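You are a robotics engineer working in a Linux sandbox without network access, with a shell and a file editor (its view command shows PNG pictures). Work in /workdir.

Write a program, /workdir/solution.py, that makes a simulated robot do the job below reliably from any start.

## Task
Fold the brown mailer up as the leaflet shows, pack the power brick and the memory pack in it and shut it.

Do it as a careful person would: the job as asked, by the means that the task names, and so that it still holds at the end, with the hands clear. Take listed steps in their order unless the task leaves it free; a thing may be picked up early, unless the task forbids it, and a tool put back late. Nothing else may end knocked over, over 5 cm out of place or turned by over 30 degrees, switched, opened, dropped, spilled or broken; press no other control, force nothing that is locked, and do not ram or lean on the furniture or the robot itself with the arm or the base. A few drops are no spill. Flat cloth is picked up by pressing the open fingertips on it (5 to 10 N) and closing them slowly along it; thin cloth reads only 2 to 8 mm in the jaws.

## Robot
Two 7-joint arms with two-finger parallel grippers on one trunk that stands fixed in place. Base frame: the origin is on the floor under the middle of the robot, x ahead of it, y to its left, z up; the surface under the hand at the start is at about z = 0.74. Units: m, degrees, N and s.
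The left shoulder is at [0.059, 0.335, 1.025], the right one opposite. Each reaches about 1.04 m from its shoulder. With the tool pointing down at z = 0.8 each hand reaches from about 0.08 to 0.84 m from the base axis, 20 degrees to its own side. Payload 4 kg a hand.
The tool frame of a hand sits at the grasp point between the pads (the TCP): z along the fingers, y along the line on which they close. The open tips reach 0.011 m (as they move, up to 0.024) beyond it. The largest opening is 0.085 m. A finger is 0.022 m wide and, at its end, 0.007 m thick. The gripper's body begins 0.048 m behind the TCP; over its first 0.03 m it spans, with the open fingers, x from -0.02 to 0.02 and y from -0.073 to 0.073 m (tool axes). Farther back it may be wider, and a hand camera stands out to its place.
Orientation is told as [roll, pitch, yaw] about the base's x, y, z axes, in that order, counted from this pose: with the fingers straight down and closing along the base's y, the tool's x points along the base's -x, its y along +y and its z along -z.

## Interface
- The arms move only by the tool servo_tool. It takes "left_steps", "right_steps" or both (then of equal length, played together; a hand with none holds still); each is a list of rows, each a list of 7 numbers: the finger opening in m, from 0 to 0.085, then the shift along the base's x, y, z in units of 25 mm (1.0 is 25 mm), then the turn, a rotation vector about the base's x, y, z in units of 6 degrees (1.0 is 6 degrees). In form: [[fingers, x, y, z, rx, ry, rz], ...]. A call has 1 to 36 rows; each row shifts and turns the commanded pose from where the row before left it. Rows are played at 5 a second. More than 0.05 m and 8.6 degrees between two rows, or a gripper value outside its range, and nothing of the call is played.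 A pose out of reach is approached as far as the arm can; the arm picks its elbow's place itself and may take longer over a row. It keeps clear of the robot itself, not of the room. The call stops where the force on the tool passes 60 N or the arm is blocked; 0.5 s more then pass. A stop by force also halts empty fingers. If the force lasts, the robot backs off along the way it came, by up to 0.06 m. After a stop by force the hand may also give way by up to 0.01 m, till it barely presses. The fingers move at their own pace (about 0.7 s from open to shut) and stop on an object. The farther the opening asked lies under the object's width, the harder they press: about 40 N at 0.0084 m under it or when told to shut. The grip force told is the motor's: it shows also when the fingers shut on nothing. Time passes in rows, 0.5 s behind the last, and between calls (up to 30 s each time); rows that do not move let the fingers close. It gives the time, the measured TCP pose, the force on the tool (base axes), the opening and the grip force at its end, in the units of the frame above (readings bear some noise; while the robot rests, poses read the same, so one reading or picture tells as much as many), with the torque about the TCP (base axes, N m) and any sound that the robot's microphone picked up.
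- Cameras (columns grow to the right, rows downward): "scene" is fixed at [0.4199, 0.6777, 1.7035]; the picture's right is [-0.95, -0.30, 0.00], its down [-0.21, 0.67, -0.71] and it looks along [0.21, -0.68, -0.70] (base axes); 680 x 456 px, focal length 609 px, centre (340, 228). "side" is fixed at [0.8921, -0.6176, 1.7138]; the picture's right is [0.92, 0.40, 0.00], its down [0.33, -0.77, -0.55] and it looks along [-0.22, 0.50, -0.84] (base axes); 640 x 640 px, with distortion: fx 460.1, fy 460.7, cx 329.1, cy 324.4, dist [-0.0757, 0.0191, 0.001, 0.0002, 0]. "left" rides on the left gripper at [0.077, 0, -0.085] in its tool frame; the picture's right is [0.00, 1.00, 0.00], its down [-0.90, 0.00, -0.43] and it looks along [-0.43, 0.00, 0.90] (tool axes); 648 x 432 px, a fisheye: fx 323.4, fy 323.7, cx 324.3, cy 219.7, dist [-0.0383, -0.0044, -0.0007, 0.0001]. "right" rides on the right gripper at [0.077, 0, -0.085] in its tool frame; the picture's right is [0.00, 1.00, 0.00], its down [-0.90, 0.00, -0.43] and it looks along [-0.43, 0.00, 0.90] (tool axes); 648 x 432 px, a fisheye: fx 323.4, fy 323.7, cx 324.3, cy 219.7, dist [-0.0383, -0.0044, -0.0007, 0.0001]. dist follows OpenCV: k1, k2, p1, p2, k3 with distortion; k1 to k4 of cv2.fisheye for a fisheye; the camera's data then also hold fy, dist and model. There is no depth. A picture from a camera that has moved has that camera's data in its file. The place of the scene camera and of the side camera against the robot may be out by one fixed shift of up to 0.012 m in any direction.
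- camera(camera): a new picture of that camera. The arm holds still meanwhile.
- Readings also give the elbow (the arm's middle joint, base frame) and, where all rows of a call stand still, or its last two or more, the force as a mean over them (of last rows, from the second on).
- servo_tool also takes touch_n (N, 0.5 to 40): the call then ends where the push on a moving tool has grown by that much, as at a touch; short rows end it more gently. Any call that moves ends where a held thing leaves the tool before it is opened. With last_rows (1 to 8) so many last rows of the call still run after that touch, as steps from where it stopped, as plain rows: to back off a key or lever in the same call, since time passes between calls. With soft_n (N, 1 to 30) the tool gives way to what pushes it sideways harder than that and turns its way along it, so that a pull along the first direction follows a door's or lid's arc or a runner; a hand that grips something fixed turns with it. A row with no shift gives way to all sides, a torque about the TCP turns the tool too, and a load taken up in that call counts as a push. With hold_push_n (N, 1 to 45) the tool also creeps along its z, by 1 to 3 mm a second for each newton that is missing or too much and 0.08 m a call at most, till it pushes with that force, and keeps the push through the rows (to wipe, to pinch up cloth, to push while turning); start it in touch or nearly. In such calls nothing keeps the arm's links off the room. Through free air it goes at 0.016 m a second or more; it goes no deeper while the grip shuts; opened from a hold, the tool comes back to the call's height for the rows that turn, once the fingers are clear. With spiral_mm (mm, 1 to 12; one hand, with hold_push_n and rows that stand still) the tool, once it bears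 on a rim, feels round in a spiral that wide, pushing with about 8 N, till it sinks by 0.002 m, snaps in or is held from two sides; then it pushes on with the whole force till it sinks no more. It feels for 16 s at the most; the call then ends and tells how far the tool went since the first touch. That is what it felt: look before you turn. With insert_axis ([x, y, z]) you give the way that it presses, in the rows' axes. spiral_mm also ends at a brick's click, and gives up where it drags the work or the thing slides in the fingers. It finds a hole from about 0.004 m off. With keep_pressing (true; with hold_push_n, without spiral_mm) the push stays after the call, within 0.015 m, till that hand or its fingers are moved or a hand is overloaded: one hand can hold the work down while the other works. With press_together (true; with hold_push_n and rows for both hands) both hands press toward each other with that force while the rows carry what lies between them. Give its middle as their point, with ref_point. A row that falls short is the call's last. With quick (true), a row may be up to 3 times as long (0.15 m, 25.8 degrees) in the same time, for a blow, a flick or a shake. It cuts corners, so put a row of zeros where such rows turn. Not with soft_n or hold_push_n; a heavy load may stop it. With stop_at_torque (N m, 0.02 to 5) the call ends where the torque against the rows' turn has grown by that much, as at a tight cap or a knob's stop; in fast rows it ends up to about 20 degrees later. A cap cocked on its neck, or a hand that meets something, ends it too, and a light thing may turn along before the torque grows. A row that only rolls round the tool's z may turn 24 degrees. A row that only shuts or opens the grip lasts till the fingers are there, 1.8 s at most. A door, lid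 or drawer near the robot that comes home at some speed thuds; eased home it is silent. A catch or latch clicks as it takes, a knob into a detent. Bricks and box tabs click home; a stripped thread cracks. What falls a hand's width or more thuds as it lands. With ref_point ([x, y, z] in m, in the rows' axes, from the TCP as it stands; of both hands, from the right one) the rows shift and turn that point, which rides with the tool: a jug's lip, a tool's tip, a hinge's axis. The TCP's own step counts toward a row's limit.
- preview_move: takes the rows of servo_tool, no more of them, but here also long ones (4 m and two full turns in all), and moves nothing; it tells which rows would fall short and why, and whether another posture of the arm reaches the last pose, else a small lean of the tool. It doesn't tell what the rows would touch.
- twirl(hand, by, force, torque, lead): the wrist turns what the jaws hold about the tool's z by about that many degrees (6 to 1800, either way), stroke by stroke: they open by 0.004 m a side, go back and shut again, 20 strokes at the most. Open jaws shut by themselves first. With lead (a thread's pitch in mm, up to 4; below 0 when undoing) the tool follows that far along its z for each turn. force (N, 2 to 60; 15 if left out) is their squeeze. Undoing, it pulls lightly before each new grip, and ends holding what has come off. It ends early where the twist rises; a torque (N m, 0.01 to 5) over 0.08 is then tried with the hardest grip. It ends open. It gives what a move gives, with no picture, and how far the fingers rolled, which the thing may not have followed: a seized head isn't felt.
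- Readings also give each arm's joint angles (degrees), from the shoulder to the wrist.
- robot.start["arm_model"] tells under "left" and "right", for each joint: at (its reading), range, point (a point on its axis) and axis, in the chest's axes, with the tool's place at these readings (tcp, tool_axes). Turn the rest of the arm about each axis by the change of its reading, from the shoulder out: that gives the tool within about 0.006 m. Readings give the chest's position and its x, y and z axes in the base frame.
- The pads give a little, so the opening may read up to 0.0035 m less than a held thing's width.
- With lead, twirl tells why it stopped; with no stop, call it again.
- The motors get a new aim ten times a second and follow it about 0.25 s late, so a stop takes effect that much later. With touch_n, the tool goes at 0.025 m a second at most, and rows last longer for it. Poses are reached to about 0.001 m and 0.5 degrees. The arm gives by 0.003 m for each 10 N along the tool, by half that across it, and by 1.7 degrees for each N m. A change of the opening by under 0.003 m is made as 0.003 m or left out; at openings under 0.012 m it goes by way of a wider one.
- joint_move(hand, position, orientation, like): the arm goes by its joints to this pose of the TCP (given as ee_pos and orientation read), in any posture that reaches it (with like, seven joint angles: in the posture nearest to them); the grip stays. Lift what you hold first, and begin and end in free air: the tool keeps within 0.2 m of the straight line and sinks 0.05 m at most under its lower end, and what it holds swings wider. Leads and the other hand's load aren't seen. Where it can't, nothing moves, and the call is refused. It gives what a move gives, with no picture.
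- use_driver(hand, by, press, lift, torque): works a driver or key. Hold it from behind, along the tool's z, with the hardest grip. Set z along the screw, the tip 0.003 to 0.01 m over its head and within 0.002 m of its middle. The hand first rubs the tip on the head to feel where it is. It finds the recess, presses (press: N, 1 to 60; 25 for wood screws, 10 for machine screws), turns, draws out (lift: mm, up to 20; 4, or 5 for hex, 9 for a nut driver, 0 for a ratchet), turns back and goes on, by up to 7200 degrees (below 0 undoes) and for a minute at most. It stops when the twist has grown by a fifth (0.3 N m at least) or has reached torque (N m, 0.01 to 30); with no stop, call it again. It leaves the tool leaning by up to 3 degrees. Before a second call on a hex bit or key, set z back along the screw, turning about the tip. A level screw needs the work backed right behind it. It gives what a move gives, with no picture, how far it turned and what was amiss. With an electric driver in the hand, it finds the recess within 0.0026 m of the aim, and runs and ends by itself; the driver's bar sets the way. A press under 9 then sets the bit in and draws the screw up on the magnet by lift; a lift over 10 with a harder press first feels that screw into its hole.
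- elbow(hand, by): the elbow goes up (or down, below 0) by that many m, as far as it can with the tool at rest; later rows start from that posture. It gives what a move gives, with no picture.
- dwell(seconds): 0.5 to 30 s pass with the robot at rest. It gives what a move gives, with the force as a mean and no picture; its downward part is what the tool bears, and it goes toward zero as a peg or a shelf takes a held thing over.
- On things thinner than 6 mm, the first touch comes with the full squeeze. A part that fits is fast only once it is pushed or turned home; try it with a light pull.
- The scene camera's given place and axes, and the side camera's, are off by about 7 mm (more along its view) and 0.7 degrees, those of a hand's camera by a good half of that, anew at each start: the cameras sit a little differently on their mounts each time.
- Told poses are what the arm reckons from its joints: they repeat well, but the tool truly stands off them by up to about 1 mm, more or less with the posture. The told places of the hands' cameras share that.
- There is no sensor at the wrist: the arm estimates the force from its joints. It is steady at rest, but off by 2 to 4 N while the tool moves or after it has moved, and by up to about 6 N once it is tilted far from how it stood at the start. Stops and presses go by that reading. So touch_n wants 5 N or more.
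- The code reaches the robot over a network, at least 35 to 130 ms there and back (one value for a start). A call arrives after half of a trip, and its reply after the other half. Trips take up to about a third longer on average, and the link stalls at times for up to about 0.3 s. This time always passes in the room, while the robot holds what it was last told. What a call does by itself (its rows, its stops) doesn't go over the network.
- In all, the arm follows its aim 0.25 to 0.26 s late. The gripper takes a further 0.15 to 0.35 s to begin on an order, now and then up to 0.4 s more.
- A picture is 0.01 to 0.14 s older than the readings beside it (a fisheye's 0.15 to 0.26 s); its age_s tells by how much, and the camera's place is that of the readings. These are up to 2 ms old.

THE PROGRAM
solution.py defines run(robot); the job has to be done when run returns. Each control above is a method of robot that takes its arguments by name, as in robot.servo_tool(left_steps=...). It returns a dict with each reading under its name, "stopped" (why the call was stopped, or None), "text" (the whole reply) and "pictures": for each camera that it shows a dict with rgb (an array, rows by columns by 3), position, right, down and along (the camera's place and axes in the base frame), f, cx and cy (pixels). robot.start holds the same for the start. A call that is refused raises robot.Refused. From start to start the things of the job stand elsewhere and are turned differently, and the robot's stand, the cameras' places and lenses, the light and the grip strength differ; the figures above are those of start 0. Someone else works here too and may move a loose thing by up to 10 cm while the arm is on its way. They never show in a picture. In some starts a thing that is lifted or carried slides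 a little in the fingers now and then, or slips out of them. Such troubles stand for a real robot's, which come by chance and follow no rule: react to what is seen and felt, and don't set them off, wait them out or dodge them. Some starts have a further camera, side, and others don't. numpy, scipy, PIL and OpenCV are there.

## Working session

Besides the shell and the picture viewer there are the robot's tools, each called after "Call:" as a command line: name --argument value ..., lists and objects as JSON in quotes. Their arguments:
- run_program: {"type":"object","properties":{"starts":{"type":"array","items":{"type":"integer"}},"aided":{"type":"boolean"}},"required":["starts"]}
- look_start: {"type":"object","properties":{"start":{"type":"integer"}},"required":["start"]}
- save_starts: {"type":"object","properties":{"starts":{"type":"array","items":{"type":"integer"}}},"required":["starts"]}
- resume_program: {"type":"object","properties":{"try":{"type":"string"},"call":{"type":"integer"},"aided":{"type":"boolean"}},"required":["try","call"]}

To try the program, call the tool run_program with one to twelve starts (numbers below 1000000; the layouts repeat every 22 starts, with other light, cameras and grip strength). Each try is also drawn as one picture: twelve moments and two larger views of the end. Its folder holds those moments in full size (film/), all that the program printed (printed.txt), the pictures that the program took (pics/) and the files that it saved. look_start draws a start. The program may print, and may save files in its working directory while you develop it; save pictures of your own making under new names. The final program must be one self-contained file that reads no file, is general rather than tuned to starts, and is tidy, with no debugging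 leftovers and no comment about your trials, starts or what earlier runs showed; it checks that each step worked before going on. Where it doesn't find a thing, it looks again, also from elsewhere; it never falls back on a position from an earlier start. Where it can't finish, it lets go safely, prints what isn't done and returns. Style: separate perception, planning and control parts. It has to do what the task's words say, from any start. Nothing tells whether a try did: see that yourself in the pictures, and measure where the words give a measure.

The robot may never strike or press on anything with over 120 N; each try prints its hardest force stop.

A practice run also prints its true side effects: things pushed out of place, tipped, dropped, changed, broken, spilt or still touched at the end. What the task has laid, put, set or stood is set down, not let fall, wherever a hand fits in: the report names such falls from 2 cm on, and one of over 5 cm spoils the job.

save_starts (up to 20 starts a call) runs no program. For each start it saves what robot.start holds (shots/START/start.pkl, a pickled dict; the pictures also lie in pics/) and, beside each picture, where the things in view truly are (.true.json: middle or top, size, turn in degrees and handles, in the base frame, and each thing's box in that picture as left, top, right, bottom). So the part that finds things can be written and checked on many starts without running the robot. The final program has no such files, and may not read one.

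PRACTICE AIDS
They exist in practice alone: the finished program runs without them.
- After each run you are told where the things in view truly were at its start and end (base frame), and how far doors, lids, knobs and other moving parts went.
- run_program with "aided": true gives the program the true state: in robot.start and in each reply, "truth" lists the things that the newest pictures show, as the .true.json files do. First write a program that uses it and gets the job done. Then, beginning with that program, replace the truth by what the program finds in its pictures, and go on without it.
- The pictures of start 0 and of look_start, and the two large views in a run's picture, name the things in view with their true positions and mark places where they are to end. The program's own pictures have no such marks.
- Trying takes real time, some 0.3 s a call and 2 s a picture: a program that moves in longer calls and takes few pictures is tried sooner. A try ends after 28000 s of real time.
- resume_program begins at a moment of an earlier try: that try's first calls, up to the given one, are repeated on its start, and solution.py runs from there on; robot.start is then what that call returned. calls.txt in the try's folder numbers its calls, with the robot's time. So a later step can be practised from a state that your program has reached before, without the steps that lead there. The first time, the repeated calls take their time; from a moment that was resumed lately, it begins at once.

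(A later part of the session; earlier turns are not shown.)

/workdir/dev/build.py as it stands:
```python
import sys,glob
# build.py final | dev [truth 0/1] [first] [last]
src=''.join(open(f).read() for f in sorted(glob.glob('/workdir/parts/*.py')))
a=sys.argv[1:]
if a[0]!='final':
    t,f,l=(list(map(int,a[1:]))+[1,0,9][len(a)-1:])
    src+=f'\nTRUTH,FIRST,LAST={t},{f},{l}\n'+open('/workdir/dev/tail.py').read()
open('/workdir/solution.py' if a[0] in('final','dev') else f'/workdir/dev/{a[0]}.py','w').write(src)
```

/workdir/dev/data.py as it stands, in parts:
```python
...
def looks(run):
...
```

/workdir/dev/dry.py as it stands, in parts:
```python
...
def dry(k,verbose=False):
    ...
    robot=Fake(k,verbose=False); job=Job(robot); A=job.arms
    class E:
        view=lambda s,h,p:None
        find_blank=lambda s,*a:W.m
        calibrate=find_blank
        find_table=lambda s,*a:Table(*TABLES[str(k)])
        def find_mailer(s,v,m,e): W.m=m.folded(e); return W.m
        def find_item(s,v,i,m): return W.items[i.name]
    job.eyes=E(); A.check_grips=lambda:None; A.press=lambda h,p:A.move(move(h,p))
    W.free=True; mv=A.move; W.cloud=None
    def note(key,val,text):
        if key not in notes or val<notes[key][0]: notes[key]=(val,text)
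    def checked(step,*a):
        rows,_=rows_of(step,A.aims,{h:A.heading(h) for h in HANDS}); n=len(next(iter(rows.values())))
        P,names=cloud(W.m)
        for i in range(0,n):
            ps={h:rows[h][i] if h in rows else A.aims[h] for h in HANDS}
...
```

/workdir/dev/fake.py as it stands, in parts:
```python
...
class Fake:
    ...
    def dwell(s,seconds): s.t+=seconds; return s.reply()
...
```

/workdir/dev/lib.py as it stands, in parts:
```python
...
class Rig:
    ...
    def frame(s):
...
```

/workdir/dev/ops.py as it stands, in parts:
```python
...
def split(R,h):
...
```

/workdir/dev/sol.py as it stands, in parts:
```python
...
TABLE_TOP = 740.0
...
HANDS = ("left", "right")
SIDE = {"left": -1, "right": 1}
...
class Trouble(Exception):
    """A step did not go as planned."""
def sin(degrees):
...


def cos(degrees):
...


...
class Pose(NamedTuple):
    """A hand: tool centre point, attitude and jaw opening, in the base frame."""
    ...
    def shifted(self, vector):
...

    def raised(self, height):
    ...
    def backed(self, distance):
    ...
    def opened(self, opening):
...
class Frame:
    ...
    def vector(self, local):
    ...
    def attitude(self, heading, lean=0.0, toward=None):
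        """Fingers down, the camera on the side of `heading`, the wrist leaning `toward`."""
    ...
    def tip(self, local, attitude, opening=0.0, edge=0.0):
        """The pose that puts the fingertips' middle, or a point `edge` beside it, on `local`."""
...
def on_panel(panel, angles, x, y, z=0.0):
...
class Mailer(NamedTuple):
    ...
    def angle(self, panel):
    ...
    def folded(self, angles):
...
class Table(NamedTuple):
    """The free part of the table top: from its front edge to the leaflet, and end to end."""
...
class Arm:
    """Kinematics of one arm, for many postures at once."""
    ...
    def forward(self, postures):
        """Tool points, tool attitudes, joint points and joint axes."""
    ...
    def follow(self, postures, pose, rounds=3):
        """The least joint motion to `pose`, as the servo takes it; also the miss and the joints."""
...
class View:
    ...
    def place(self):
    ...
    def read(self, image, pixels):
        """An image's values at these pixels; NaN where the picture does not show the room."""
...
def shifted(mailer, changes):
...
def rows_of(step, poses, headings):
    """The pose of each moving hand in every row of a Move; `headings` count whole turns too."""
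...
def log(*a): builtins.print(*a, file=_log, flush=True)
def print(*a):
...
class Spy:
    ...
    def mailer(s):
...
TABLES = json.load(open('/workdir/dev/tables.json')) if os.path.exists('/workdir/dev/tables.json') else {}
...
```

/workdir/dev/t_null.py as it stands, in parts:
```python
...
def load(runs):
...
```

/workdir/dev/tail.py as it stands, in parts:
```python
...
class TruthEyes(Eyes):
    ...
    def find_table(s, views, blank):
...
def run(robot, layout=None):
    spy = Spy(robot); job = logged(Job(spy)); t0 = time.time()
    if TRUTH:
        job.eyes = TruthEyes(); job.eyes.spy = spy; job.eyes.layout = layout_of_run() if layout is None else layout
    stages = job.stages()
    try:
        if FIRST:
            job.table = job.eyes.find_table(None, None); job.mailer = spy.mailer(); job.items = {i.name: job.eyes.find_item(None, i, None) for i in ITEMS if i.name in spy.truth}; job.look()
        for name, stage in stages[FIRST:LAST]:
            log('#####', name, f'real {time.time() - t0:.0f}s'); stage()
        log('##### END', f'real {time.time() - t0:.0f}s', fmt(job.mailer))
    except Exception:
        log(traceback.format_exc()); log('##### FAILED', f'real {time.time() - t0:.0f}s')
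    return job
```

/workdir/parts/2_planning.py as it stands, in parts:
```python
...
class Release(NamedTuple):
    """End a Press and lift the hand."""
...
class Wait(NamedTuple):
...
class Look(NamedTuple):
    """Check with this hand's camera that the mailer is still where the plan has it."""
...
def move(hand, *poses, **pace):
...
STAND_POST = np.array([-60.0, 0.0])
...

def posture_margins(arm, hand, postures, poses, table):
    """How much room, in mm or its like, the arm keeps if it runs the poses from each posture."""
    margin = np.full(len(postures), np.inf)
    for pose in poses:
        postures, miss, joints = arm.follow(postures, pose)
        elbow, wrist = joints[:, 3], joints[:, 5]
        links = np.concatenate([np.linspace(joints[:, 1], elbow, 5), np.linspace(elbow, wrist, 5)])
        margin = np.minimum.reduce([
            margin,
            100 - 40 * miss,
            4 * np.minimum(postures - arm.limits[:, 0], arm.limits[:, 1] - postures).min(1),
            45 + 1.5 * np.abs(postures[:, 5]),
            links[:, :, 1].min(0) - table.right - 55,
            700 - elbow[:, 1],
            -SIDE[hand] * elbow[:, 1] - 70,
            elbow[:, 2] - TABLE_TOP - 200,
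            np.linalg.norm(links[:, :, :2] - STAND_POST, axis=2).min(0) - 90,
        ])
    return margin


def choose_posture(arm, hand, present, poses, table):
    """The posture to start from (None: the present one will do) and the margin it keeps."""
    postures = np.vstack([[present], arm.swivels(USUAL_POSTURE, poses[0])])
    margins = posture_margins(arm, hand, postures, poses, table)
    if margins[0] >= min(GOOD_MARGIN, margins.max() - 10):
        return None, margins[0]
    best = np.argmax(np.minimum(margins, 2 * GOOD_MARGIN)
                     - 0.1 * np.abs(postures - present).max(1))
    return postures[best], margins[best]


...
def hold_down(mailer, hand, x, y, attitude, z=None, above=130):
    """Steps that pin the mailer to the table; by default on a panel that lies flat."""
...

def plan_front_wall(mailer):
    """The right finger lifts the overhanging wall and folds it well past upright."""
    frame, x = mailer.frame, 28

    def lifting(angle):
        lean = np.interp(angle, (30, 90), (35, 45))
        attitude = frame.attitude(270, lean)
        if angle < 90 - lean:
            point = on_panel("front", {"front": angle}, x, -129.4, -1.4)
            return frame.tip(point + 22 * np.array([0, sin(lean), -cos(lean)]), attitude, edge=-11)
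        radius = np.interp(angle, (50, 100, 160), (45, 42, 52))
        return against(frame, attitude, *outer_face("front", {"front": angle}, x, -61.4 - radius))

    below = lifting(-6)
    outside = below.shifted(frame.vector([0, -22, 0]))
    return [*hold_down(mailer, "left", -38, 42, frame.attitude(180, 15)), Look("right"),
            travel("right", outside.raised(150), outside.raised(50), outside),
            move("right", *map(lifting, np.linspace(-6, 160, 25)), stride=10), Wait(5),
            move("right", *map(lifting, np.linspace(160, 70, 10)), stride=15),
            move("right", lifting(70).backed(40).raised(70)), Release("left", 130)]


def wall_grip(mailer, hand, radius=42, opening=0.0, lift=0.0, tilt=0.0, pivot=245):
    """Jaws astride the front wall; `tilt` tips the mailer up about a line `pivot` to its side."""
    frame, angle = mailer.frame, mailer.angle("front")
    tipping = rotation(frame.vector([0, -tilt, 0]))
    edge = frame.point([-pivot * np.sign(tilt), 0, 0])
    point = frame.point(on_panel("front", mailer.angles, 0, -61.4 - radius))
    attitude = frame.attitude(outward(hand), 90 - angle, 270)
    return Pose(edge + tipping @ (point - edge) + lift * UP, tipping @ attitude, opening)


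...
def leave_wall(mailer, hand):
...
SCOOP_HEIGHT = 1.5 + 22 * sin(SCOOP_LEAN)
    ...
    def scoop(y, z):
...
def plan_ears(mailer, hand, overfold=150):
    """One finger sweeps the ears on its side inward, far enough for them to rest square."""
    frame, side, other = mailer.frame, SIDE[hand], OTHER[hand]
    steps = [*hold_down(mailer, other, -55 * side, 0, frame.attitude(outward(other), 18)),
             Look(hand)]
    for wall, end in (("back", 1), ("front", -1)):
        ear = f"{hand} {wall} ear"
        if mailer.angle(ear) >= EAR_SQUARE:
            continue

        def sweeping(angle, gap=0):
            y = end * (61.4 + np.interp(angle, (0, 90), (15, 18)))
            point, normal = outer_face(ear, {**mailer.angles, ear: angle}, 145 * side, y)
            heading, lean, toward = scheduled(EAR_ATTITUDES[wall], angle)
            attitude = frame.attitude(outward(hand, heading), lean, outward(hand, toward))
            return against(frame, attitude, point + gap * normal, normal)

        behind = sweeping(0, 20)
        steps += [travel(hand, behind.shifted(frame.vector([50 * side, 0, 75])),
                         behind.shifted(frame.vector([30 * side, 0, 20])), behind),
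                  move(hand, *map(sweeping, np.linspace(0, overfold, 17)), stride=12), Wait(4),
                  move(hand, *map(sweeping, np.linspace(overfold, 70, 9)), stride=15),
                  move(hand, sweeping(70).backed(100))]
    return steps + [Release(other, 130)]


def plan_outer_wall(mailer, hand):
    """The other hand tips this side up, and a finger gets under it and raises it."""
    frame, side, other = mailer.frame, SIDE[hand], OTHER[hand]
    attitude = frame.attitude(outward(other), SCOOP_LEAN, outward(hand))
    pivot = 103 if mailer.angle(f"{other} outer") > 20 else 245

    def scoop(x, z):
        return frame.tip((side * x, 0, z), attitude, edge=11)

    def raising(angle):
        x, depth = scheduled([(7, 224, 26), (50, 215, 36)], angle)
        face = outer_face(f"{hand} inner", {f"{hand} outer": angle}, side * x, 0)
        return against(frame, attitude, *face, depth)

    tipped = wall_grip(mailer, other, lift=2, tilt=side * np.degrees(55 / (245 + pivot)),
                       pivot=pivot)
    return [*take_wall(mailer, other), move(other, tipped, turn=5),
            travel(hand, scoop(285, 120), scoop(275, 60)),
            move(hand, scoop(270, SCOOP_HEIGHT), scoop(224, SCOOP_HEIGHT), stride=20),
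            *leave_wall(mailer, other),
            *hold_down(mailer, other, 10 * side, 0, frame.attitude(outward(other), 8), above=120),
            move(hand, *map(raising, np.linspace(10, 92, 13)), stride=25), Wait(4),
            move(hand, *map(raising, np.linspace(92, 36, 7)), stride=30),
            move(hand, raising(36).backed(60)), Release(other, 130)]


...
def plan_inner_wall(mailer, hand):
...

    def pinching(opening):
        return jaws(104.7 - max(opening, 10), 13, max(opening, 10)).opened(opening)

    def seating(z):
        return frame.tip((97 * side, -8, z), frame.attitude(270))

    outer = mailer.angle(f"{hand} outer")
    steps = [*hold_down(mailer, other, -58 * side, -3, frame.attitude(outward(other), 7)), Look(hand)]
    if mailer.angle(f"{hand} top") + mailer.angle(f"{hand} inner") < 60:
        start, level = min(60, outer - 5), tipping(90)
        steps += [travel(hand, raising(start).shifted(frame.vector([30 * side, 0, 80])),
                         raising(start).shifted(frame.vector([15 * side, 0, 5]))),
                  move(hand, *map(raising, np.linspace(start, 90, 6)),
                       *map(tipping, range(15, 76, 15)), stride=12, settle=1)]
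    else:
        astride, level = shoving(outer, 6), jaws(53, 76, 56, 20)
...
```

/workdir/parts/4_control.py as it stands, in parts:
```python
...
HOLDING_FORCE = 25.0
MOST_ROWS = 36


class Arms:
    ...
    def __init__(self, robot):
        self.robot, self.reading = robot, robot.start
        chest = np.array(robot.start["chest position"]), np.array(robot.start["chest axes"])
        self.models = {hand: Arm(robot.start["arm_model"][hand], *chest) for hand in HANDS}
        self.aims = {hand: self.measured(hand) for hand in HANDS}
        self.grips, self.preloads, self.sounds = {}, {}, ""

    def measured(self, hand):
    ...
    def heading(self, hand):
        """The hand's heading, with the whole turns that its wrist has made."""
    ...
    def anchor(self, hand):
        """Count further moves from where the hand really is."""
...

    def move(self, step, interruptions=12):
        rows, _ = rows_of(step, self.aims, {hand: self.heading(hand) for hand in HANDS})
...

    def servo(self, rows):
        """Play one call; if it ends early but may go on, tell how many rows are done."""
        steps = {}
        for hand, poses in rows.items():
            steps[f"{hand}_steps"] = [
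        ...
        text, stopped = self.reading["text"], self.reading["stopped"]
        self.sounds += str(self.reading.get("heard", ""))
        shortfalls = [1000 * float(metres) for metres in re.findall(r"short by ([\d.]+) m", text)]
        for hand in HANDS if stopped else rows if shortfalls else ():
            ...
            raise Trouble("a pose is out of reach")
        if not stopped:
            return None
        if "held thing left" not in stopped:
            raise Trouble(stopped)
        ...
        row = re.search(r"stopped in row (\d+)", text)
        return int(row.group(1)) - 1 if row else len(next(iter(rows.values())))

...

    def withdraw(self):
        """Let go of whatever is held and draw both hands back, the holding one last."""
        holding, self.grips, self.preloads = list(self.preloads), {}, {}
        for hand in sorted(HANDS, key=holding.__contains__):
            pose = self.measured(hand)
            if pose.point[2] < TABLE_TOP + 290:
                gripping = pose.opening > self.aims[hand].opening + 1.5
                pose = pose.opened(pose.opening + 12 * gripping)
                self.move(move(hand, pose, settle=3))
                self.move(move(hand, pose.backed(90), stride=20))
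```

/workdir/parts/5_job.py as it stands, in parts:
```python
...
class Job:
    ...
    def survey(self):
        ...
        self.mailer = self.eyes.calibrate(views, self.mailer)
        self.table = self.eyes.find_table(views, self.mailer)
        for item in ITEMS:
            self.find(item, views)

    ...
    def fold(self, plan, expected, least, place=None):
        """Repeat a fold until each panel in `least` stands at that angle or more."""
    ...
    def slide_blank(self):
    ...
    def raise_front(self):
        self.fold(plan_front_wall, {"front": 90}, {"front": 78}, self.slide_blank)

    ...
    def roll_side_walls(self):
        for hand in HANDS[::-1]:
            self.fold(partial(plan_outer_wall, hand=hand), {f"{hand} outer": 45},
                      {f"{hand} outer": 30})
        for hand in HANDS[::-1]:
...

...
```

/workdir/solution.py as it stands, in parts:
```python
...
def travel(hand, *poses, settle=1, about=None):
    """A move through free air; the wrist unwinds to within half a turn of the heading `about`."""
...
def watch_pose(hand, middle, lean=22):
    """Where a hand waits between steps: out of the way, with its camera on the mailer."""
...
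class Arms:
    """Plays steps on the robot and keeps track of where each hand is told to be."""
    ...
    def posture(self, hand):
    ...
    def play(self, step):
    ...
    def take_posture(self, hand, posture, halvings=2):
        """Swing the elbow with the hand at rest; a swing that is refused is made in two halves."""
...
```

```bash
cd /workdir && cat > /tmp/t.py <<'EOF'
import sys; sys.path.insert(0,'/workdir/dev')
from t_null import *
for run in ('051_start4','051_start6','051_start10'):
    k=int(run.split('start')[1]); st=pickle.load(open(f'/workdir/shots/{k}/start.pkl','rb')); arm=Arm(st['arm_model']['right'],np.array(st['chest position']),np.array(st['chest axes']))
    T=Table(*TABLES[str(k)]); log_=open(f'/workdir/runs/{run}/log.txt').read().split('\n')
    hits=[(i,l) for i,l in enumerate(log_) if 'leant' in l]; print(run,T.right)
    for i,l in hits[:3]: print('   ',log_[i-1][:80],l[4:])
    n=[int(log_[i-1][1:].split(']')[0]) for i,l in hits if 'upper' in l][0]
    L=[l for l in looks(run) if l['n']<n][-1]; q=np.array([L['hands']['right_joint angles']]); m=L['mailer']
    plan=[l for l in log_[:[i for i,l in hits if 'upper' in l][0]] if l.startswith('== ')][-1]; print('   ',plan,q,L['n'])
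    steps=globals()[plan.split()[1]](m,'right'); t,a,_,_=arm.forward(q); pose=Pose(t[0],a[0]); hd=0
    for s in steps:
        if isinstance(s,Move) and 'right' in s.paths:
            rows,H=rows_of(s,{'right':pose},{'right':hd}); hd=H['right']; E=[]
            for pose in rows['right']: q,_,j=arm.follow(q,pose); E.append(j[0,3,1]-T.right)
            print('      ',len(E),np.round(E[::max(1,len(E)//5)]),round(E[-1]),np.round(q[0]),np.round(j[0,3]))
print(np.round(arm.points),np.round(arm.axes,2),arm.zero)
EOF
python /tmp/t.py
```

```text
051_start4 -547.1314996081057
    [52] 124s joint R0(226,46,276) f[0,1,0] g0 |   the right forearm leant on something, up to 50 N
    [53] 128s servo L17(-26,30,18) f[-1,0,-1] g0 | (401.6,40.6,-91.4)  the right forearm leant on something, up to 49 N
    [54] 130s servo L6(-26,29,5) f[-3,-4,14] g0 |   the right forearm leant on something, up to 43 N
    == plan_ears {'hand': 'right'} {'left': (None, 100), 'right': ([48, 12, 25, 100, 5, 48, -28], 24)} [[ 46.7  12.3  22.8 100.4   6.2  48.4 -28.3]] 124
       18 [281. 271. 240. 194. 146. 124.] 146 [ -9.  72. -25.  69. -39.  52. 117.] [ 454. -401. 1156.]
       20 [143. 124. 121. 158. 334.] 440 [ 47.  47.  16. 100. -53.   8. 101.] [ 272. -108. 1312.]
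       12 [440. 357. 280. 195. 155. 137.] 132 [-12.  63. -31.  93. -49.  33. 131.] [ 423. -415. 1220.]
       3 [119. 107.  97.] 97 [-20.  54. -28.  95. -45.  44. 128.] [ 377. -450. 1275.]
       16 [105. 130. 156. 181. 203. 225.] 225 [   3.   47.  -20.  123. -111.   18.   95.] [ 365. -322. 1315.]
       18 [213. 189. 225. 259. 313. 400.] 452 [ 47.  51.  21.  81. -30.  50. -35.] [ 287.  -95. 1290.]
       12 [452. 425. 396. 365. 300. 259.] 249 [  7.  49. -11. 102. -60.  33.  21.] [ 376. -298. 1301.]
       3 [240. 232. 224.] 224 [  3.  38.  -6. 104. -52.  44.  15.] [ 321. -324. 1355.]
051_start6 -597.9722351706508
    [209] 445s servo R3(200,24,89) f[0,-2,-2] g0 |   the right upper arm leant on something, up to 25 N
    [210] 449s servo R17(148,-96,6) f[0,-1,-2] g0 | (551.4,64.8,-89.7)  the right upper arm leant on something, up to 35 N
    [247] 544s servo R18(282,2,130) f[0,-1,-2] g0 | (548.2,65.8,-88.3) LBE=91 tilt9  the right upper arm leant on something, up to 72 N
    == plan_ears {'hand': 'right'} {'left': (None, 100), 'right': ([46, 11, 25, 102, 5, 47, -26], 45)} [[ 44.4  11.   22.2 102.    6.5  47.3 -26.6]] 204
       18 [323. 313. 280. 232. 182. 159.] 179 [-12.  72. -22.  67. -39.  58. 120.] [ 450. -419. 1156.]
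       20 [176. 158. 156. 186. 337.] 433 [ 35.  44.   4. 105. -56.   2. 113.] [ 303. -165. 1326.]
       12 [433. 354. 287. 213. 181. 165.] 161 [-16.  62. -28.  92. -47.  39. 132.] [ 415. -437. 1224.]
       3 [149. 139. 130.] 130 [-23.  54. -25.  92. -43.  50. 129.] [ 371. -468. 1273.]
       16 [138. 163. 189. 214. 236. 234.] 234 [ -5.  47. -20. 124. -97.  19.  89.] [ 362. -364. 1316.]
       18 [230. 239. 263. 293. 343. 428.] 481 [ 44.  48.  21.  86. -31.  48. -28.] [ 293. -117. 1303.]
       12 [481. 453. 423. 392. 330. 292.] 283 [  4.  49.  -7. 103. -60.  38.  26.] [ 375. -315. 1304.]
       3 [275. 267. 260.] 260 [ -1.  39.  -1. 103. -52.  50.  20.] [ 322. -338. 1354.]
051_start10 -601.3465191757489
    [186] 427s servo R3(173,28,65) f[-1,-1,1] g0 |   the right upper arm leant on something, up to 23 N
    [187] 428s servo R4(172,28,65) f[-1,-2,1] g0 |   the right upper arm leant on something, up to 6 N
    [188] 429s servo R5(172,21,71) f[1,1,1] g0 | (549.6,58.0,-90.2)  the right upper arm leant on something, up to 54 N
    == plan_ears {'hand': 'right'} {'left': (None, 99), 'right': ([46, 11, 25, 102, 5, 48, -25], 45)} [[ 44.4  11.1  23.2 101.7   5.3  48.1 -25.4]] 181
       18 [327. 317. 284. 236. 186. 161.] 180 [-12.  71. -20.  69. -41.  58. 121.] [ 447. -421. 1163.]
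       20 [177. 160. 158. 186. 336.] 429 [ 34.  44.   3. 106. -62.   1. 119.] [ 305. -173. 1328.]
       12 [429. 351. 285. 213. 185. 170.] 166 [-16.  61. -26.  93. -50.  39. 135.] [ 412. -436. 1230.]
       3 [155. 145. 136.] 136 [-23.  53. -23.  93. -45.  51. 132.] [ 367. -465. 1279.]
       16 [144. 170. 195. 220. 242. 245.] 245 [  -4.   46.  -17.  125. -100.   21.   91.] [ 359. -356. 1320.]
       18 [241. 241. 264. 293. 343. 428.] 482 [ 43.  48.  22.  88. -32.  47. -27.] [ 291. -119. 1306.]
       12 [482. 454. 424. 392. 330. 292.] 283 [  3.  48.  -6. 104. -61.  38.  27.] [ 372. -318. 1306.]
       3 [275. 268. 261.] 261 [ -1.  38.  -1. 104. -52.  50.  21.] [ 318. -340. 1357.]
[[  60. -330.  896.]
 [  58. -335. 1025.]
 [ 170. -394. 1193.]
 [ 283. -443. 1363.]
 [ 453. -332. 1317.]
 [ 541. -278. 1292.]
 [ 541. -278. 1124.]] [[ 0.   0.   1. ]
 [ 0.4  0.9  0. ]
 [-0.6  0.3 -0.8]
 [-0.3  0.8  0.5]
 [-0.8 -0.5  0.2]
 [-0.5  0.8 -0. ]
 [ 0.   0.   1. ]] [-25.   37.2 -54.9  82.3  30.6  76.3 148.3]
```

```bash
cd /workdir && python dev/build.py dev 1 0 9 && cat >> solution.py <<'EOF'

def run(robot):
    A = Arms(robot); arm = A.models['right']
    A.play(travel('left', watch_pose('left', (540, 200))))
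    for q in ([-20,54,-28,95,-45,44,128], [-51,80,-64,86,13,54,96], [-39,70,-77,95,54,60,135], [-29,52,-108,104,70,92,-82], [-25,40,-10,90,0,50,0]):
        q = np.array([q], float); q[0, 0] += 28; q[0, 1] -= 15
        t, a, _, _ = arm.forward(q); A.aims['right'] = Pose(t[0], a[0])
        try: A.take_posture('right', q[0], 0)
        except robot.Refused as e: log('refused', e); continue
        for i in range(40):
            q[0, 0] -= 1.5; t, a, j, ax = arm.forward(q); p = Pose(t[0], a[0])
            try: A.aims['right'] = p; A.take_posture('right', q[0], 0)
            except robot.Refused as e: log('refused', e); break
            r = A.reading
            if 'leant' in r['text'] or r['stopped']:
                t, a, j, ax = arm.forward(A.posture('right')[None])
                log(r['right_joint angles'], r['right_elbow'], np.round(j[0, 3:6]).tolist(), np.round(ax[0, 3], 2).tolist(), [l for l in r['text'].split('\n') if 'leant' in l], r['stopped']); break
        q[0, 0] += 15; t, a, _, _ = arm.forward(q); A.aims['right'] = Pose(t[0], a[0])
        try: A.take_posture('right', q[0], 0)
        except robot.Refused as e: log('refused', e)
EOF
```

```text
(no output)
```

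Call:
run_program --starts '[4]' --aided true

```text
start 4: the program ran to its end; ended at 122 s after 101 calls; force stops 0; side effects: none; picture: runs/053_start4/film.png
truly, at the start (base frame, m): brown mailer middle [0.569, 0.202, 0.741], turned 179.0 degrees; power brick middle [0.679, 0.453, 0.752], turned 41.0 degrees; brown mailer inside top [0.569, 0.198, 0.743], turned 179.0 degrees; memory pack middle [0.586, -0.292, 0.749], turned 71.0 degrees; brown mailer tuck flap middle [0.563, -0.078, 0.741], turned to -0.0 degrees (shut 90.0, open 0.0); brown mailer lid middle [0.565, 0.013, 0.741], turned to -0.0 degrees (shut 90.0, open 0.0); brown mailer front wall middle [0.571, 0.297, 0.741], turned to 0.0 degrees (shut 90.0, open 0.0); brown mailer right lid wing middle [0.448, 0.014, 0.741], turned to 0.0 degrees (shut 90.0, open 0.0); brown mailer right front ear middle [0.443, 0.299, 0.741], turned to -0.0 degrees (shut 90.0, open 0.0); brown mailer left lid wing middle [0.682, 0.01, 0.741], turned to 0.0 degrees (shut 90.0, open 0.0); brown mailer back wall middle [0.567, 0.106, 0.741], turned to -0.0 degrees (shut 90.0, open 0.0); brown mailer right outer wall middle [0.432, 0.205, 0.741], turned to 0.0 degrees (shut 90.0, open 0.0); brown mailer right back ear middle [0.44, 0.111, 0.741], turned to 0.0 degrees (shut 90.0, open 0.0); brown mailer right wall top middle [0.394, 0.206, 0.741], turned to 0.0 degrees (shut 90.0, open 0.0); brown mailer left front ear middle [0.698, 0.293, 0.741], turned to -0.0 degrees (shut 90.0, open 0.0); brown mailer right inner wall middle [0.357, 0.206, 0.741], turned to 0.0 degrees (shut 90.0, open 0.0)
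truly, at the end (base frame, m): brown mailer middle [0.569, 0.202, 0.741], turned 179.0 degrees; power brick middle [0.679, 0.453, 0.752], turned 41.0 degrees; brown mailer inside top [0.569, 0.198, 0.743], turned 179.0 degrees; memory pack middle [0.586, -0.292, 0.749], turned 71.0 degrees; brown mailer right front ear middle [0.443, 0.299, 0.741], turned to -0.0 degrees (shut 90.0, open 0.0); brown mailer front wall middle [0.571, 0.297, 0.741], turned to 0.0 degrees (shut 90.0, open 0.0); brown mailer right outer wall middle [0.432, 0.205, 0.741], turned to 0.0 degrees (shut 90.0, open 0.0); brown mailer right wall top middle [0.394, 0.206, 0.741], turned to 0.0 degrees (shut 90.0, open 0.0); brown mailer right inner wall middle [0.357, 0.206, 0.741], turned to 0.0 degrees (shut 90.0, open 0.0); brown mailer right back ear middle [0.44, 0.111, 0.741], turned to 0.0 degrees (shut 90.0, open 0.0); brown mailer left front ear middle [0.698, 0.293, 0.741], turned to -0.0 degrees (shut 90.0, open 0.0); brown mailer back wall middle [0.567, 0.106, 0.741], turned to -0.0 degrees (shut 90.0, open 0.0); brown mailer left outer wall middle [0.706, 0.199, 0.741], turned to 0.0 degrees (shut 90.0, open 0.0); brown mailer left wall top middle [0.744, 0.198, 0.741], turned to 0.0 degrees (shut 90.0, open 0.0); brown mailer tuck flap middle [0.563, -0.078, 0.741], turned to -0.0 degrees (shut 90.0, open 0.0); brown mailer left back ear middle [0.695, 0.105, 0.741], turned to 0.0 degrees (shut 90.0, open 0.0)
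truly, parts that move: brown mailer tuck flap turns from 90 (shut) to 0 (open) degrees: -0 at the start, -0 to -0 on the way, -0 at the end; brown mailer lid turns from 90 (shut) to 0 (open) degrees: -0 at the start, -0 to -0 on the way, -0 at the end; brown mailer front wall turns from 90 (shut) to 0 (open) degrees: 0 at the start, 0 to 0 on the way, 0 at the end; brown mailer right lid wing turns from 90 (shut) to 0 (open) degrees: 0 at the start, 0 to 0 on the way, 0 at the end; brown mailer right front ear turns from 90 (shut) to 0 (open) degrees: -0 at the start, -0 to -0 on the way, -0 at the end; brown mailer left lid wing turns from 90 (shut) to 0 (open) degrees: 0 at the start, 0 to 0 on the way, 0 at the end; brown mailer back wall turns from 90 (shut) to 0 (open) degrees: -0 at the start, -0 to -0 on the way, -0 at the end; brown mailer right outer wall turns from 90 (shut) to 0 (open) degrees: 0 at the start, 0 to 0 on the way, 0 at the end
```

```bash
cd /workdir && cat runs/053_start4/log.txt | cut -c1-330
```

```text
[-34.5, 39.2, -29.3, 94.7, -43.6, 43.6, 127.0] [0.274, -0.4841, 1.3531] [[274.0, -484.0, 1353.0], [439.0, -468.0, 1227.0], [523.0, -463.0, 1162.0]] [0.18, 0.93, 0.31] ['the right upper arm leant on something, up to 15 N'] None
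[-23.9, 64.6, -63.7, 86.2, 12.6, 53.8, 96.3] [0.4019, -0.4912, 1.2112] [[402.0, -491.0, 1210.0], [524.0, -338.0, 1138.0], [586.0, -262.0, 1099.0]] [-0.17, 0.56, 0.81] ['the right upper arm leant on something, up to 28 N'] None
[-26.9, 53.8, -75.2, 94.7, 52.2, 59.0, 136.3] [0.3549, -0.491, 1.278] [[355.0, -491.0, 1278.0], [459.0, -317.0, 1230.0], [513.0, -230.0, 1203.0]] [-0.39, 0.49, 0.78] ['the right upper arm leant on something, up to 6 N'] None
[-41.5, 34.4, -106.3, 104.1, 68.3, 88.5, -80.5] [0.225, -0.494, 1.3751] [[225.0, -494.0, 1375.0], [292.0, -297.0, 1369.0], [329.0, -198.0, 1364.0]] [-0.78, 0.31, 0.54] ['the right upper arm leant on something, up to 12 N'] None
[-23.5, 24.2, -6.7, 89.6, -2.9, 50.1, -4.7] [0.2151, -0.4041, 1.4088] [[215.0, -403.0, 1409.0], [401.0, -451.0, 1326.0], [494.0, -477.0, 1283.0]] [0.3, 0.95, 0.05] [] stopped (right hand): the arm was blocked (hand on something outside); the commanded pose is now the measured one
```

```bash
cd /workdir && python - <<'EOF'
p='parts/2_planning.py'; s=open(p).read()
old=s[s.index("    def lifting(angle):\n        lean = np.interp(angle, (30, 90)"):s.index("def wall_grip(")]
new='''    def lifting(angle):
        lean = np.interp(angle, (30, 90), (35, 45))
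        if angle < 90 - lean:
            point = on_panel("front", {"front": angle}, x, -129.4, -1.4)
            point = point + 22 * np.array([0, sin(lean), -cos(lean)])
        else:
            radius = np.interp(angle, (50, 100), (46, 50))
            point = on_panel("front", {"front": angle}, x, -61.4 - radius, -1.4)
        return frame.tip(point, frame.attitude(270, lean), edge=-11)

    start = 40 if mailer.angle("front") > HALF_RAISED else -6
    outside = lifting(start).shifted(frame.vector([0, -22, 0]))
    return [*hold_down(mailer, "left", -28, 32, frame.attitude(180, 15)), Look("right"),
            travel("right", outside.raised(150), outside.raised(50), outside),
            move("right", *map(lifting, np.linspace(start, 140, 22)), stride=10), Wait(5),
            move("right", *map(lifting, np.linspace(140, 62, 9)), stride=15),
            move("right", lifting(62).backed(40).raised(70)), Release("left", 130)]


'''
s=s.replace(old,new)
s=s.replace('''def plan_front_wall(mailer):''','''HALF_RAISED = 35


def plan_front_wall(mailer):''')
s=s.replace('''            move(hand, scoop(270, SCOOP_HEIGHT), scoop(224, SCOOP_HEIGHT), stride=20),
            *leave_wall(mailer, other),''','''            move(hand, scoop(270, SCOOP_HEIGHT), scoop(224, SCOOP_HEIGHT), stride=20),
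            move(other, wall_grip(mailer, other), stride=10, turn=3),
            *leave_wall(mailer.folded({"front": 89}), other),''')
old=s[s.index("def posture_margins("):s.index("def choose_posture(")]
new='''def link_points(joints):
    """Points along the upper arm and the forearm."""
    return np.concatenate([np.linspace(joints[:, 1], joints[:, 3], 5),
                           np.linspace(joints[:, 3], joints[:, 5], 5)])


def room_to_wall(joints, wall):
    """The gap between the arm and the room's wall at the table's right end."""
    return link_points(joints)[:, :, 1].min(0) - wall - 62


def posture_margins(arm, hand, postures, poses, table):
    """How much room, in mm or its like, the arm keeps if it runs the poses from each posture."""
    margin = np.full(len(postures), np.inf)
    for pose in poses:
        postures, miss, joints = arm.follow(postures, pose)
        elbow = joints[:, 3]
        margin = np.minimum.reduce([
            margin,
            100 - 40 * miss,
            4 * np.minimum(postures - arm.limits[:, 0], arm.limits[:, 1] - postures).min(1),
            45 + 1.5 * np.abs(postures[:, 5]),
            room_to_wall(joints, table.right),
            700 - elbow[:, 1],
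            15 - 0.25 * SIDE[hand] * elbow[:, 1],
            elbow[:, 2] - TABLE_TOP - 200,
            np.linalg.norm(link_points(joints)[:, :, :2] - STAND_POST, axis=2).min(0) - 90,
        ])
    return margin


def rows_clear_of_wall(arm, posture, poses, wall):
    """How many of the poses the arm can run before its elbow has to be drawn in."""
    postures = np.array([posture], float)
    least = min(25, room_to_wall(arm.forward(postures)[2], wall)[0] - 1)
    for count, pose in enumerate(poses):
        postures, _, joints = arm.follow(postures, pose)
        if room_to_wall(joints, wall)[0] < least:
            return count
    return len(poses)


'''
s=s.replace(old,new)
open(p,'w').write(s)

p='parts/4_control.py'; s=open(p).read()
old=s[s.index("    def move(self, step, interruptions=12):"):s.index("        steps = {}\n")]
new='''    def move(self, step, most_calls=24):
        """Play a Move, in as many calls as it takes."""
        rest = step
        for _ in range(most_calls):
            rows, _ = rows_of(rest, self.aims, {hand: self.heading(hand) for hand in HANDS})
            count = len(next(iter(rows.values())))
            rows = {hand: (poses + poses[-1:] * step.settle)[:MOST_ROWS] if count <= MOST_ROWS
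                    else poses for hand, poses in rows.items()}
            wanted = min(MOST_ROWS, count + step.settle)
            clear = wanted if "right" not in rows else rows_clear_of_wall(
                self.models["right"], self.posture("right"), rows["right"][:wanted], self.wall)
            played, whole = self.servo({hand: poses[:clear] for hand, poses in rows.items()}) \\
                if clear else (0, True)
            if whole and played >= count:
                break
            if whole and clear < wanted:
                self.reading = self.robot.elbow(hand="right", by=0.04)
            rest = step._replace(travel=False, paths={
                hand: poses[min(played, count - 1):count] for hand, poses in rows.items()})
        else:
            raise Trouble("the move keeps being cut short")
        for hand in step.paths if step.travel else ():
            self.anchor(hand)

    def servo(self, rows):
        """Play one call; tell how many rows are done and whether that is all of them."""
'''
s=s.replace(old,new)
s=s.replace('''        if not stopped:
            return None
''','''        if not stopped:
            return len(poses), True
''')
s=s.replace('''        return int(row.group(1)) - 1 if row else len(next(iter(rows.values())))''','''        return int(row.group(1)) - 1 if row else len(poses), False''')
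s=s.replace('''        self.grips, self.preloads, self.sounds = {}, {}, ""''','''        self.grips, self.preloads, self.wall = {}, {}, NEAREST_WALL''')
s=s.replace('''        self.sounds += str(self.reading.get("heard", ""))\n''','')
s=s.replace('''MOST_ROWS = 36
''','''MOST_ROWS = 36
NEAREST_WALL = -540.0
''')
open(p,'w').write(s)
EOF
sed -n '/    def move(self, step/,/    def check_grips/p' parts/4_control.py
```

```text
    def move(self, step, most_calls=24):
        """Play a Move, in as many calls as it takes."""
        rest = step
        for _ in range(most_calls):
            rows, _ = rows_of(rest, self.aims, {hand: self.heading(hand) for hand in HANDS})
            count = len(next(iter(rows.values())))
            rows = {hand: (poses + poses[-1:] * step.settle)[:MOST_ROWS] if count <= MOST_ROWS
                    else poses for hand, poses in rows.items()}
            wanted = min(MOST_ROWS, count + step.settle)
            clear = wanted if "right" not in rows else rows_clear_of_wall(
                self.models["right"], self.posture("right"), rows["right"][:wanted], self.wall)
            played, whole = self.servo({hand: poses[:clear] for hand, poses in rows.items()}) \
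                if clear else (0, True)
            if whole and played >= count:
                break
            if whole and clear < wanted:
                self.reading = self.robot.elbow(hand="right", by=0.04)
            rest = step._replace(travel=False, paths={
                hand: poses[min(played, count - 1):count] for hand, poses in rows.items()})
        else:
            raise Trouble("the move keeps being cut short")
        for hand in step.paths if step.travel else ():
            self.anchor(hand)

    def servo(self, rows):
        """Play one call; tell how many rows are done and whether that is all of them."""
        steps = {}
        for hand, poses in rows.items():
            steps[f"{hand}_steps"] = [
                [float(np.clip(pose.opening, 0, 85)) / 1000,
                 *((pose.point - last.point) / 25).tolist(),
                 *(rotation_between(last.attitude, pose.attitude) / 6).tolist()]
                for last, pose in zip([self.aims[hand]] + poses, poses)]
            if poses[-1].opening != self.aims[hand].opening:
                self.grips.pop(hand, None)
        self.reading = self.robot.servo_tool(**steps)
        self.aims.update({hand: poses[-1] for hand, poses in rows.items()})
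        text, stopped = self.reading["text"], self.reading["stopped"]
        shortfalls = [1000 * float(metres) for metres in re.findall(r"short by ([\d.]+) m", text)]
        for hand in HANDS if stopped else rows if shortfalls else ():
            self.anchor(hand)
        self.check_grips()
        if max(shortfalls, default=0) > 6:
            raise Trouble("a pose is out of reach")
        if not stopped:
            return len(poses), True
        if "held thing left" not in stopped:
            raise Trouble(stopped)
        for hand, preload in self.preloads.items():
            self.move(move(hand, self.aims[hand].shifted(preload), stride=8, settle=1))
        row = re.search(r"stopped in row (\d+)", text)
        return int(row.group(1)) - 1 if row else len(poses), False

    def check_grips(self):
```

```bash
cd /workdir && python - <<'EOF'
p='parts/4_control.py'; s=open(p).read()
old=s[s.index("    def move(self, step, most_calls=24):"):s.index("        steps = {}\n")]
new='''    def move(self, step, most_calls=24):
        """Play a Move, in as many calls as it takes."""
        rest = step
        for _ in range(most_calls):
            rows, _ = rows_of(rest, self.aims, {hand: self.heading(hand) for hand in HANDS})
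            count = len(next(iter(rows.values())))
            done = self.servo_clear_of_wall({hand: (poses + poses[-1:] * step.settle)[:MOST_ROWS]
                                             for hand, poses in rows.items()})
            if done == count + step.settle:
                break
            rest = step._replace(travel=False, paths={hand: poses[min(done, count - 1):]
                                                      for hand, poses in rows.items()})
        else:
            raise Trouble("the move keeps being cut short")
        for hand in step.paths if step.travel else ():
            self.anchor(hand)

    def servo_clear_of_wall(self, rows):
        """Play rows until the right elbow comes near the wall, then draw that elbow in."""
        poses = rows.get("right", [])
        clear = rows_clear_of_wall(self.models["right"], self.posture("right"), poses, self.wall)
        if clear == len(poses):
            return self.servo(rows)
        done = self.servo({hand: poses[:clear] for hand, poses in rows.items()}) if clear else 0
        self.reading = self.robot.elbow(hand="right", by=0.04)
        return done

    def servo(self, rows):
        """Play one call; tell how many rows are done."""
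'''
s=s.replace(old,new)
s=s.replace("            return len(poses), True\n","            return len(poses)\n")
s=s.replace("        return int(row.group(1)) - 1 if row else len(poses), False","        return (int(row.group(1)) if row else len(poses)) - 1")
old=s[s.index("    def withdraw("):]
new='''    def withdraw(self):
        """Let go of whatever is held and draw both hands back, the holding one last."""
        holding, self.grips, self.preloads = list(self.preloads), {}, {}
        for hand in sorted(HANDS, key=holding.__contains__):
            pose = self.measured(hand)
            if pose.point[2] < TABLE_TOP + 290:
                gripping = pose.opening > self.aims[hand].opening + 1.5
                pose = pose.opened(pose.opening + 12 * gripping)
                with suppress(Trouble):
                    self.move(move(hand, pose, settle=3))
                    self.move(move(hand, pose.backed(90), stride=20))
'''
s=s.replace(old,new)
open(p,'w').write(s)
p='parts/5_job.py'; s=open(p).read()
s=s.replace('''        self.table = self.eyes.find_table(views, self.mailer)
''','''        self.table = self.eyes.find_table(views, self.mailer)
        self.arms.wall = self.table.right
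''')
s=s.replace('''        self.fold(plan_front_wall, {"front": 90}, {"front": 78}, self.slide_blank)''','''        def place():
            if self.mailer.angle("front") <= HALF_RAISED:
                self.slide_blank()

        self.fold(plan_front_wall, {"front": 79}, {"front": 68}, place)''')
s=s.replace('''{f"{hand} outer": 45},
''','''{f"{hand} outer": 45, "front": 78},
''')
open(p,'w').write(s)
p='dev/tail.py'; s=open(p).read()
s=s.replace("job.table = job.eyes.find_table(None, None);","job.table = job.eyes.find_table(None, None); job.arms.wall = job.table.right;")
open(p,'w').write(s)
p='dev/dry.py'; s=open(p).read()
s=s.replace("job.eyes=E();","job.eyes=E(); robot.elbow=lambda **k:(seq.append('ELBOW'),setattr(A,'wall',A.wall-20),robot.dwell(seconds=1))[2];")
open(p,'w').write(s)
EOF
cat dev/fake.py | head -40; python dev/build.py sol 1 0 9; UPTO=5 python dev/dry.py 4 6
```

```text
"""Kinematic stand-in for the robot: finds joint limits without the simulator."""
import sys,inspect; sys.path.insert(0,'/workdir/dev')
import numpy as np, pickle
from lib import Chain,rpy,to_rpy,Rot,HANDS
class Refused(Exception): pass
class Fake:
    Refused=Refused
    def __init__(s,start=0,q=None,verbose=True):
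        S=pickle.load(open(f'/workdir/shots/{start}/start.pkl','rb')); s.S=S; s.verbose=verbose
        s.ch={h:Chain(S['arm_model'][h],np.array(S['chest position'])) for h in HANDS}
        s.q={h:np.radians(S[h+'_joint angles'] if q is None else q) for h in HANDS}; s.g={h:0.0 for h in HANDS}; s.t=0; s.issues=[]
        s.start=dict(S,**s.reply())
    def reply(s,**kw):
        r={'t':s.t,'stopped':None,'text':'','pictures':{'side':None,'scene':None,'left':None,'right':None}}
        for h in HANDS:
            p,R,P,A=s.ch[h].fk(s.q[h]); r.update({h+'_ee_pos':list(p),h+'_orientation':list(to_rpy(R)),h+'_contact_force':[0,0,0],h+'_gripper_width':s.g[h],h+'_gripper_force':0,h+'_joint angles':list(np.round(np.degrees(s.q[h]),1)),h+'_elbow':list(P[3])})
        return dict(r,**kw)
    def where(s): return '<'.join(f'{f.function}:{f.lineno}' for f in inspect.stack()[2:] if f.function not in('_move','move','go','<module>','servo_tool'))
    def servo_tool(s,left_steps=None,right_steps=None,**kw):
        for h,rows in (('left',left_steps),('right',right_steps)):
            if not rows: continue
            c=s.ch[h]; p,R=c.fk(s.q[h])[:2]; Q=[];E=[];W=[]
            for r in rows:
                assert np.linalg.norm(r[1:4])<=2.0001 and np.linalg.norm(r[4:])*6<=8.6,r
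                p=p+np.array(r[1:4])*0.025; R=Rot.from_rotvec(np.array(r[4:])*6,degrees=True).as_matrix()@R
                s.q[h],e=c.ik(p,R,s.q[h],it=20); s.g[h]=r[0]; Q.append(s.q[h]); E.append(e); W.append(c.fk(s.q[h])[2])
            Q=np.array(Q); m=np.degrees(np.minimum(Q-c.rng[:,0],c.rng[:,1]-Q).min(0)); q6=np.degrees(Q[:,5]).min(); W=np.array(W)
            seg=lambda P:np.vstack([np.linspace(P[1],P[3],9),np.linspace(P[3],P[5],8),np.linspace(P[5],P[6],4)])
            A=np.vstack([seg(P) for P in W]); o='left' if h=='right' else 'right'; B=seg(s.ch[o].fk(s.q[o])[2])
            post=np.hypot(A[:,0]-0.0,A[:,1]).min(); arm=np.linalg.norm(seg(W[-1])[:,None]-B,axis=2).min(); ymax=np.abs(A[:,1]).max()
            if max(E)>0.001 or m.min()<6 or q6<12 or post<0.16 or arm<0.14 or ymax>0.52:
                s.issues.append(f"{h} err {max(E)*1000:.0f} margin {m.min():.0f}(j{m.argmin()+1}) q6 {q6:.0f} post {post:.2f} arm {arm:.2f} y {ymax:.2f} {np.round(np.degrees(Q[-1])).astype(int)} {s.where()}")
                if s.verbose: print('  ##',s.issues[-1])
        s.t+=0.5+0.2*len(left_steps or right_steps); return s.reply()
    def joint_move(s,hand,position,orientation,like=None):
        s.q[hand],e=s.ch[hand].ik(np.array(position),rpy(*orientation),np.radians(like) if like else s.q[hand]); s.t+=5; return s.reply()
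    def dwell(s,seconds): s.t+=seconds; return s.reply()
    def camera(s,camera): return s.reply()
4 560s Jl | Jr | parking memory→694,-287 | stroke | Jr | front_wall(21) | Jr | back_wall(26) | Jr | Jr | outer_wall right(33) | Jr | Jr | Jr | Jl | Jr
     ('plan_front_wall ', 'hands') 27 knuck-1/link1 row0/9 [-34  32  29] [ 28 -49  44]
     ('plan_ears right', 'hands') 31 bbox/cam row0/12 [-62   0  29] [72 27 49]
     ('plan_ears left', 'right', 'card') 8 link-1 right back ear row15/16
     ('plan_ears left', 'hands') 32 cam/bbox row0/12 [-72  27  49] [62  0 29]
     ('plan_inner_wall left', 'right', 'card') 1 knuck-1 flap row12/16
     ('after plan_inner_wall left', 'right', 'card') 1 knuck-1 flap row0/18
6 580s Jl | Jr | parking memory→694,-348 | parking brick | Jl→714,332 | stroke | front_wall(19) | Jr | back_wall(26) | Jr | Jr | Jl | outer_wall right(33) | Jr | Jl | Jr | Jr | Jl
     ('plan_front_wall ', 'hands') 27 knuck-1/link1 row0/9 [-34  32  29] [ 28 -49  44]
     ('plan_ears right', 'hands') 31 bbox/cam row0/12 [-62   0  29] [72 27 49]
     ('plan_ears left', 'right', 'card') 8 link-1 right back ear row15/16
     ('plan_ears left', 'left', 'power brick') 9 
     ('plan_ears left', 'hands') 32 cam/bbox row0/12 [-72  27  49] [62  0 29]
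     ('plan_inner_wall left', 'right', 'card') 1 knuck-1 flap row12/16
     ('after plan_inner_wall left', 'right', 'card') 1 knuck-1 flap row0/18
```

```bash
cd /workdir && python - <<'EOF'
p='parts/2_planning.py'; s=open(p).read()
s=s.replace('hold_down(mailer, other, -55 * side, 0, frame','hold_down(mailer, other, -55 * side, -5, frame')
s=s.replace('hold_down(mailer, other, 10 * side, 0, frame','hold_down(mailer, other, 10 * side, -5, frame')
s=s.replace('hold_down(mailer, other, -58 * side, -3, frame','hold_down(mailer, other, -58 * side, -8, frame')
open(p,'w').write(s)
EOF
cat > dev/summary.py <<'EOF'
import sys,glob,re,collections
for run in sorted(glob.glob(f'/workdir/runs/{sys.argv[1]}*'),key=lambda r:int(r.split('start')[-1])):
    L=open(run+'/log.txt').read().split('\n'); tag=''; out=[]; plans=[]
    for l in L:
        if l.startswith('== '):
            tag=l.split()[1].replace('plan_','')+('' if "'hand'" not in l else l.split("'hand': '")[1][0].upper()); plans.append(tag)
        l=re.sub(r'; the commanded pose.*|\(the readings.*','',l)
        if l.startswith(('>>>','   REF')) or (l.startswith('   !') and 'held thing' not in l and 'click' not in l) or 'Error' in l or 'Trouble:' in l: out.append(f'{tag}: {l.strip()[:110]}')
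        if ' elbow ' in l: out.append(f'{tag}: elbow')
    c=collections.Counter(plans); once=('stroke','parking','carry','packing')
    print(run.split('/')[-1],[l for l in L if l.startswith('#####')][-1][6:150],{k:v for k,v in c.items() if v>1 or k in('nudge','drawing_near','dragging')},'clicks',sum(l.count('click') for l in L),[l for l in L if l.startswith('  table')][:1])
    for t,n in collections.Counter(out).items(): print('    ',t,f'x{n}' if n>1 else '')
EOF
python dev/build.py dev 1 0 9
```

```text
(no output)
```

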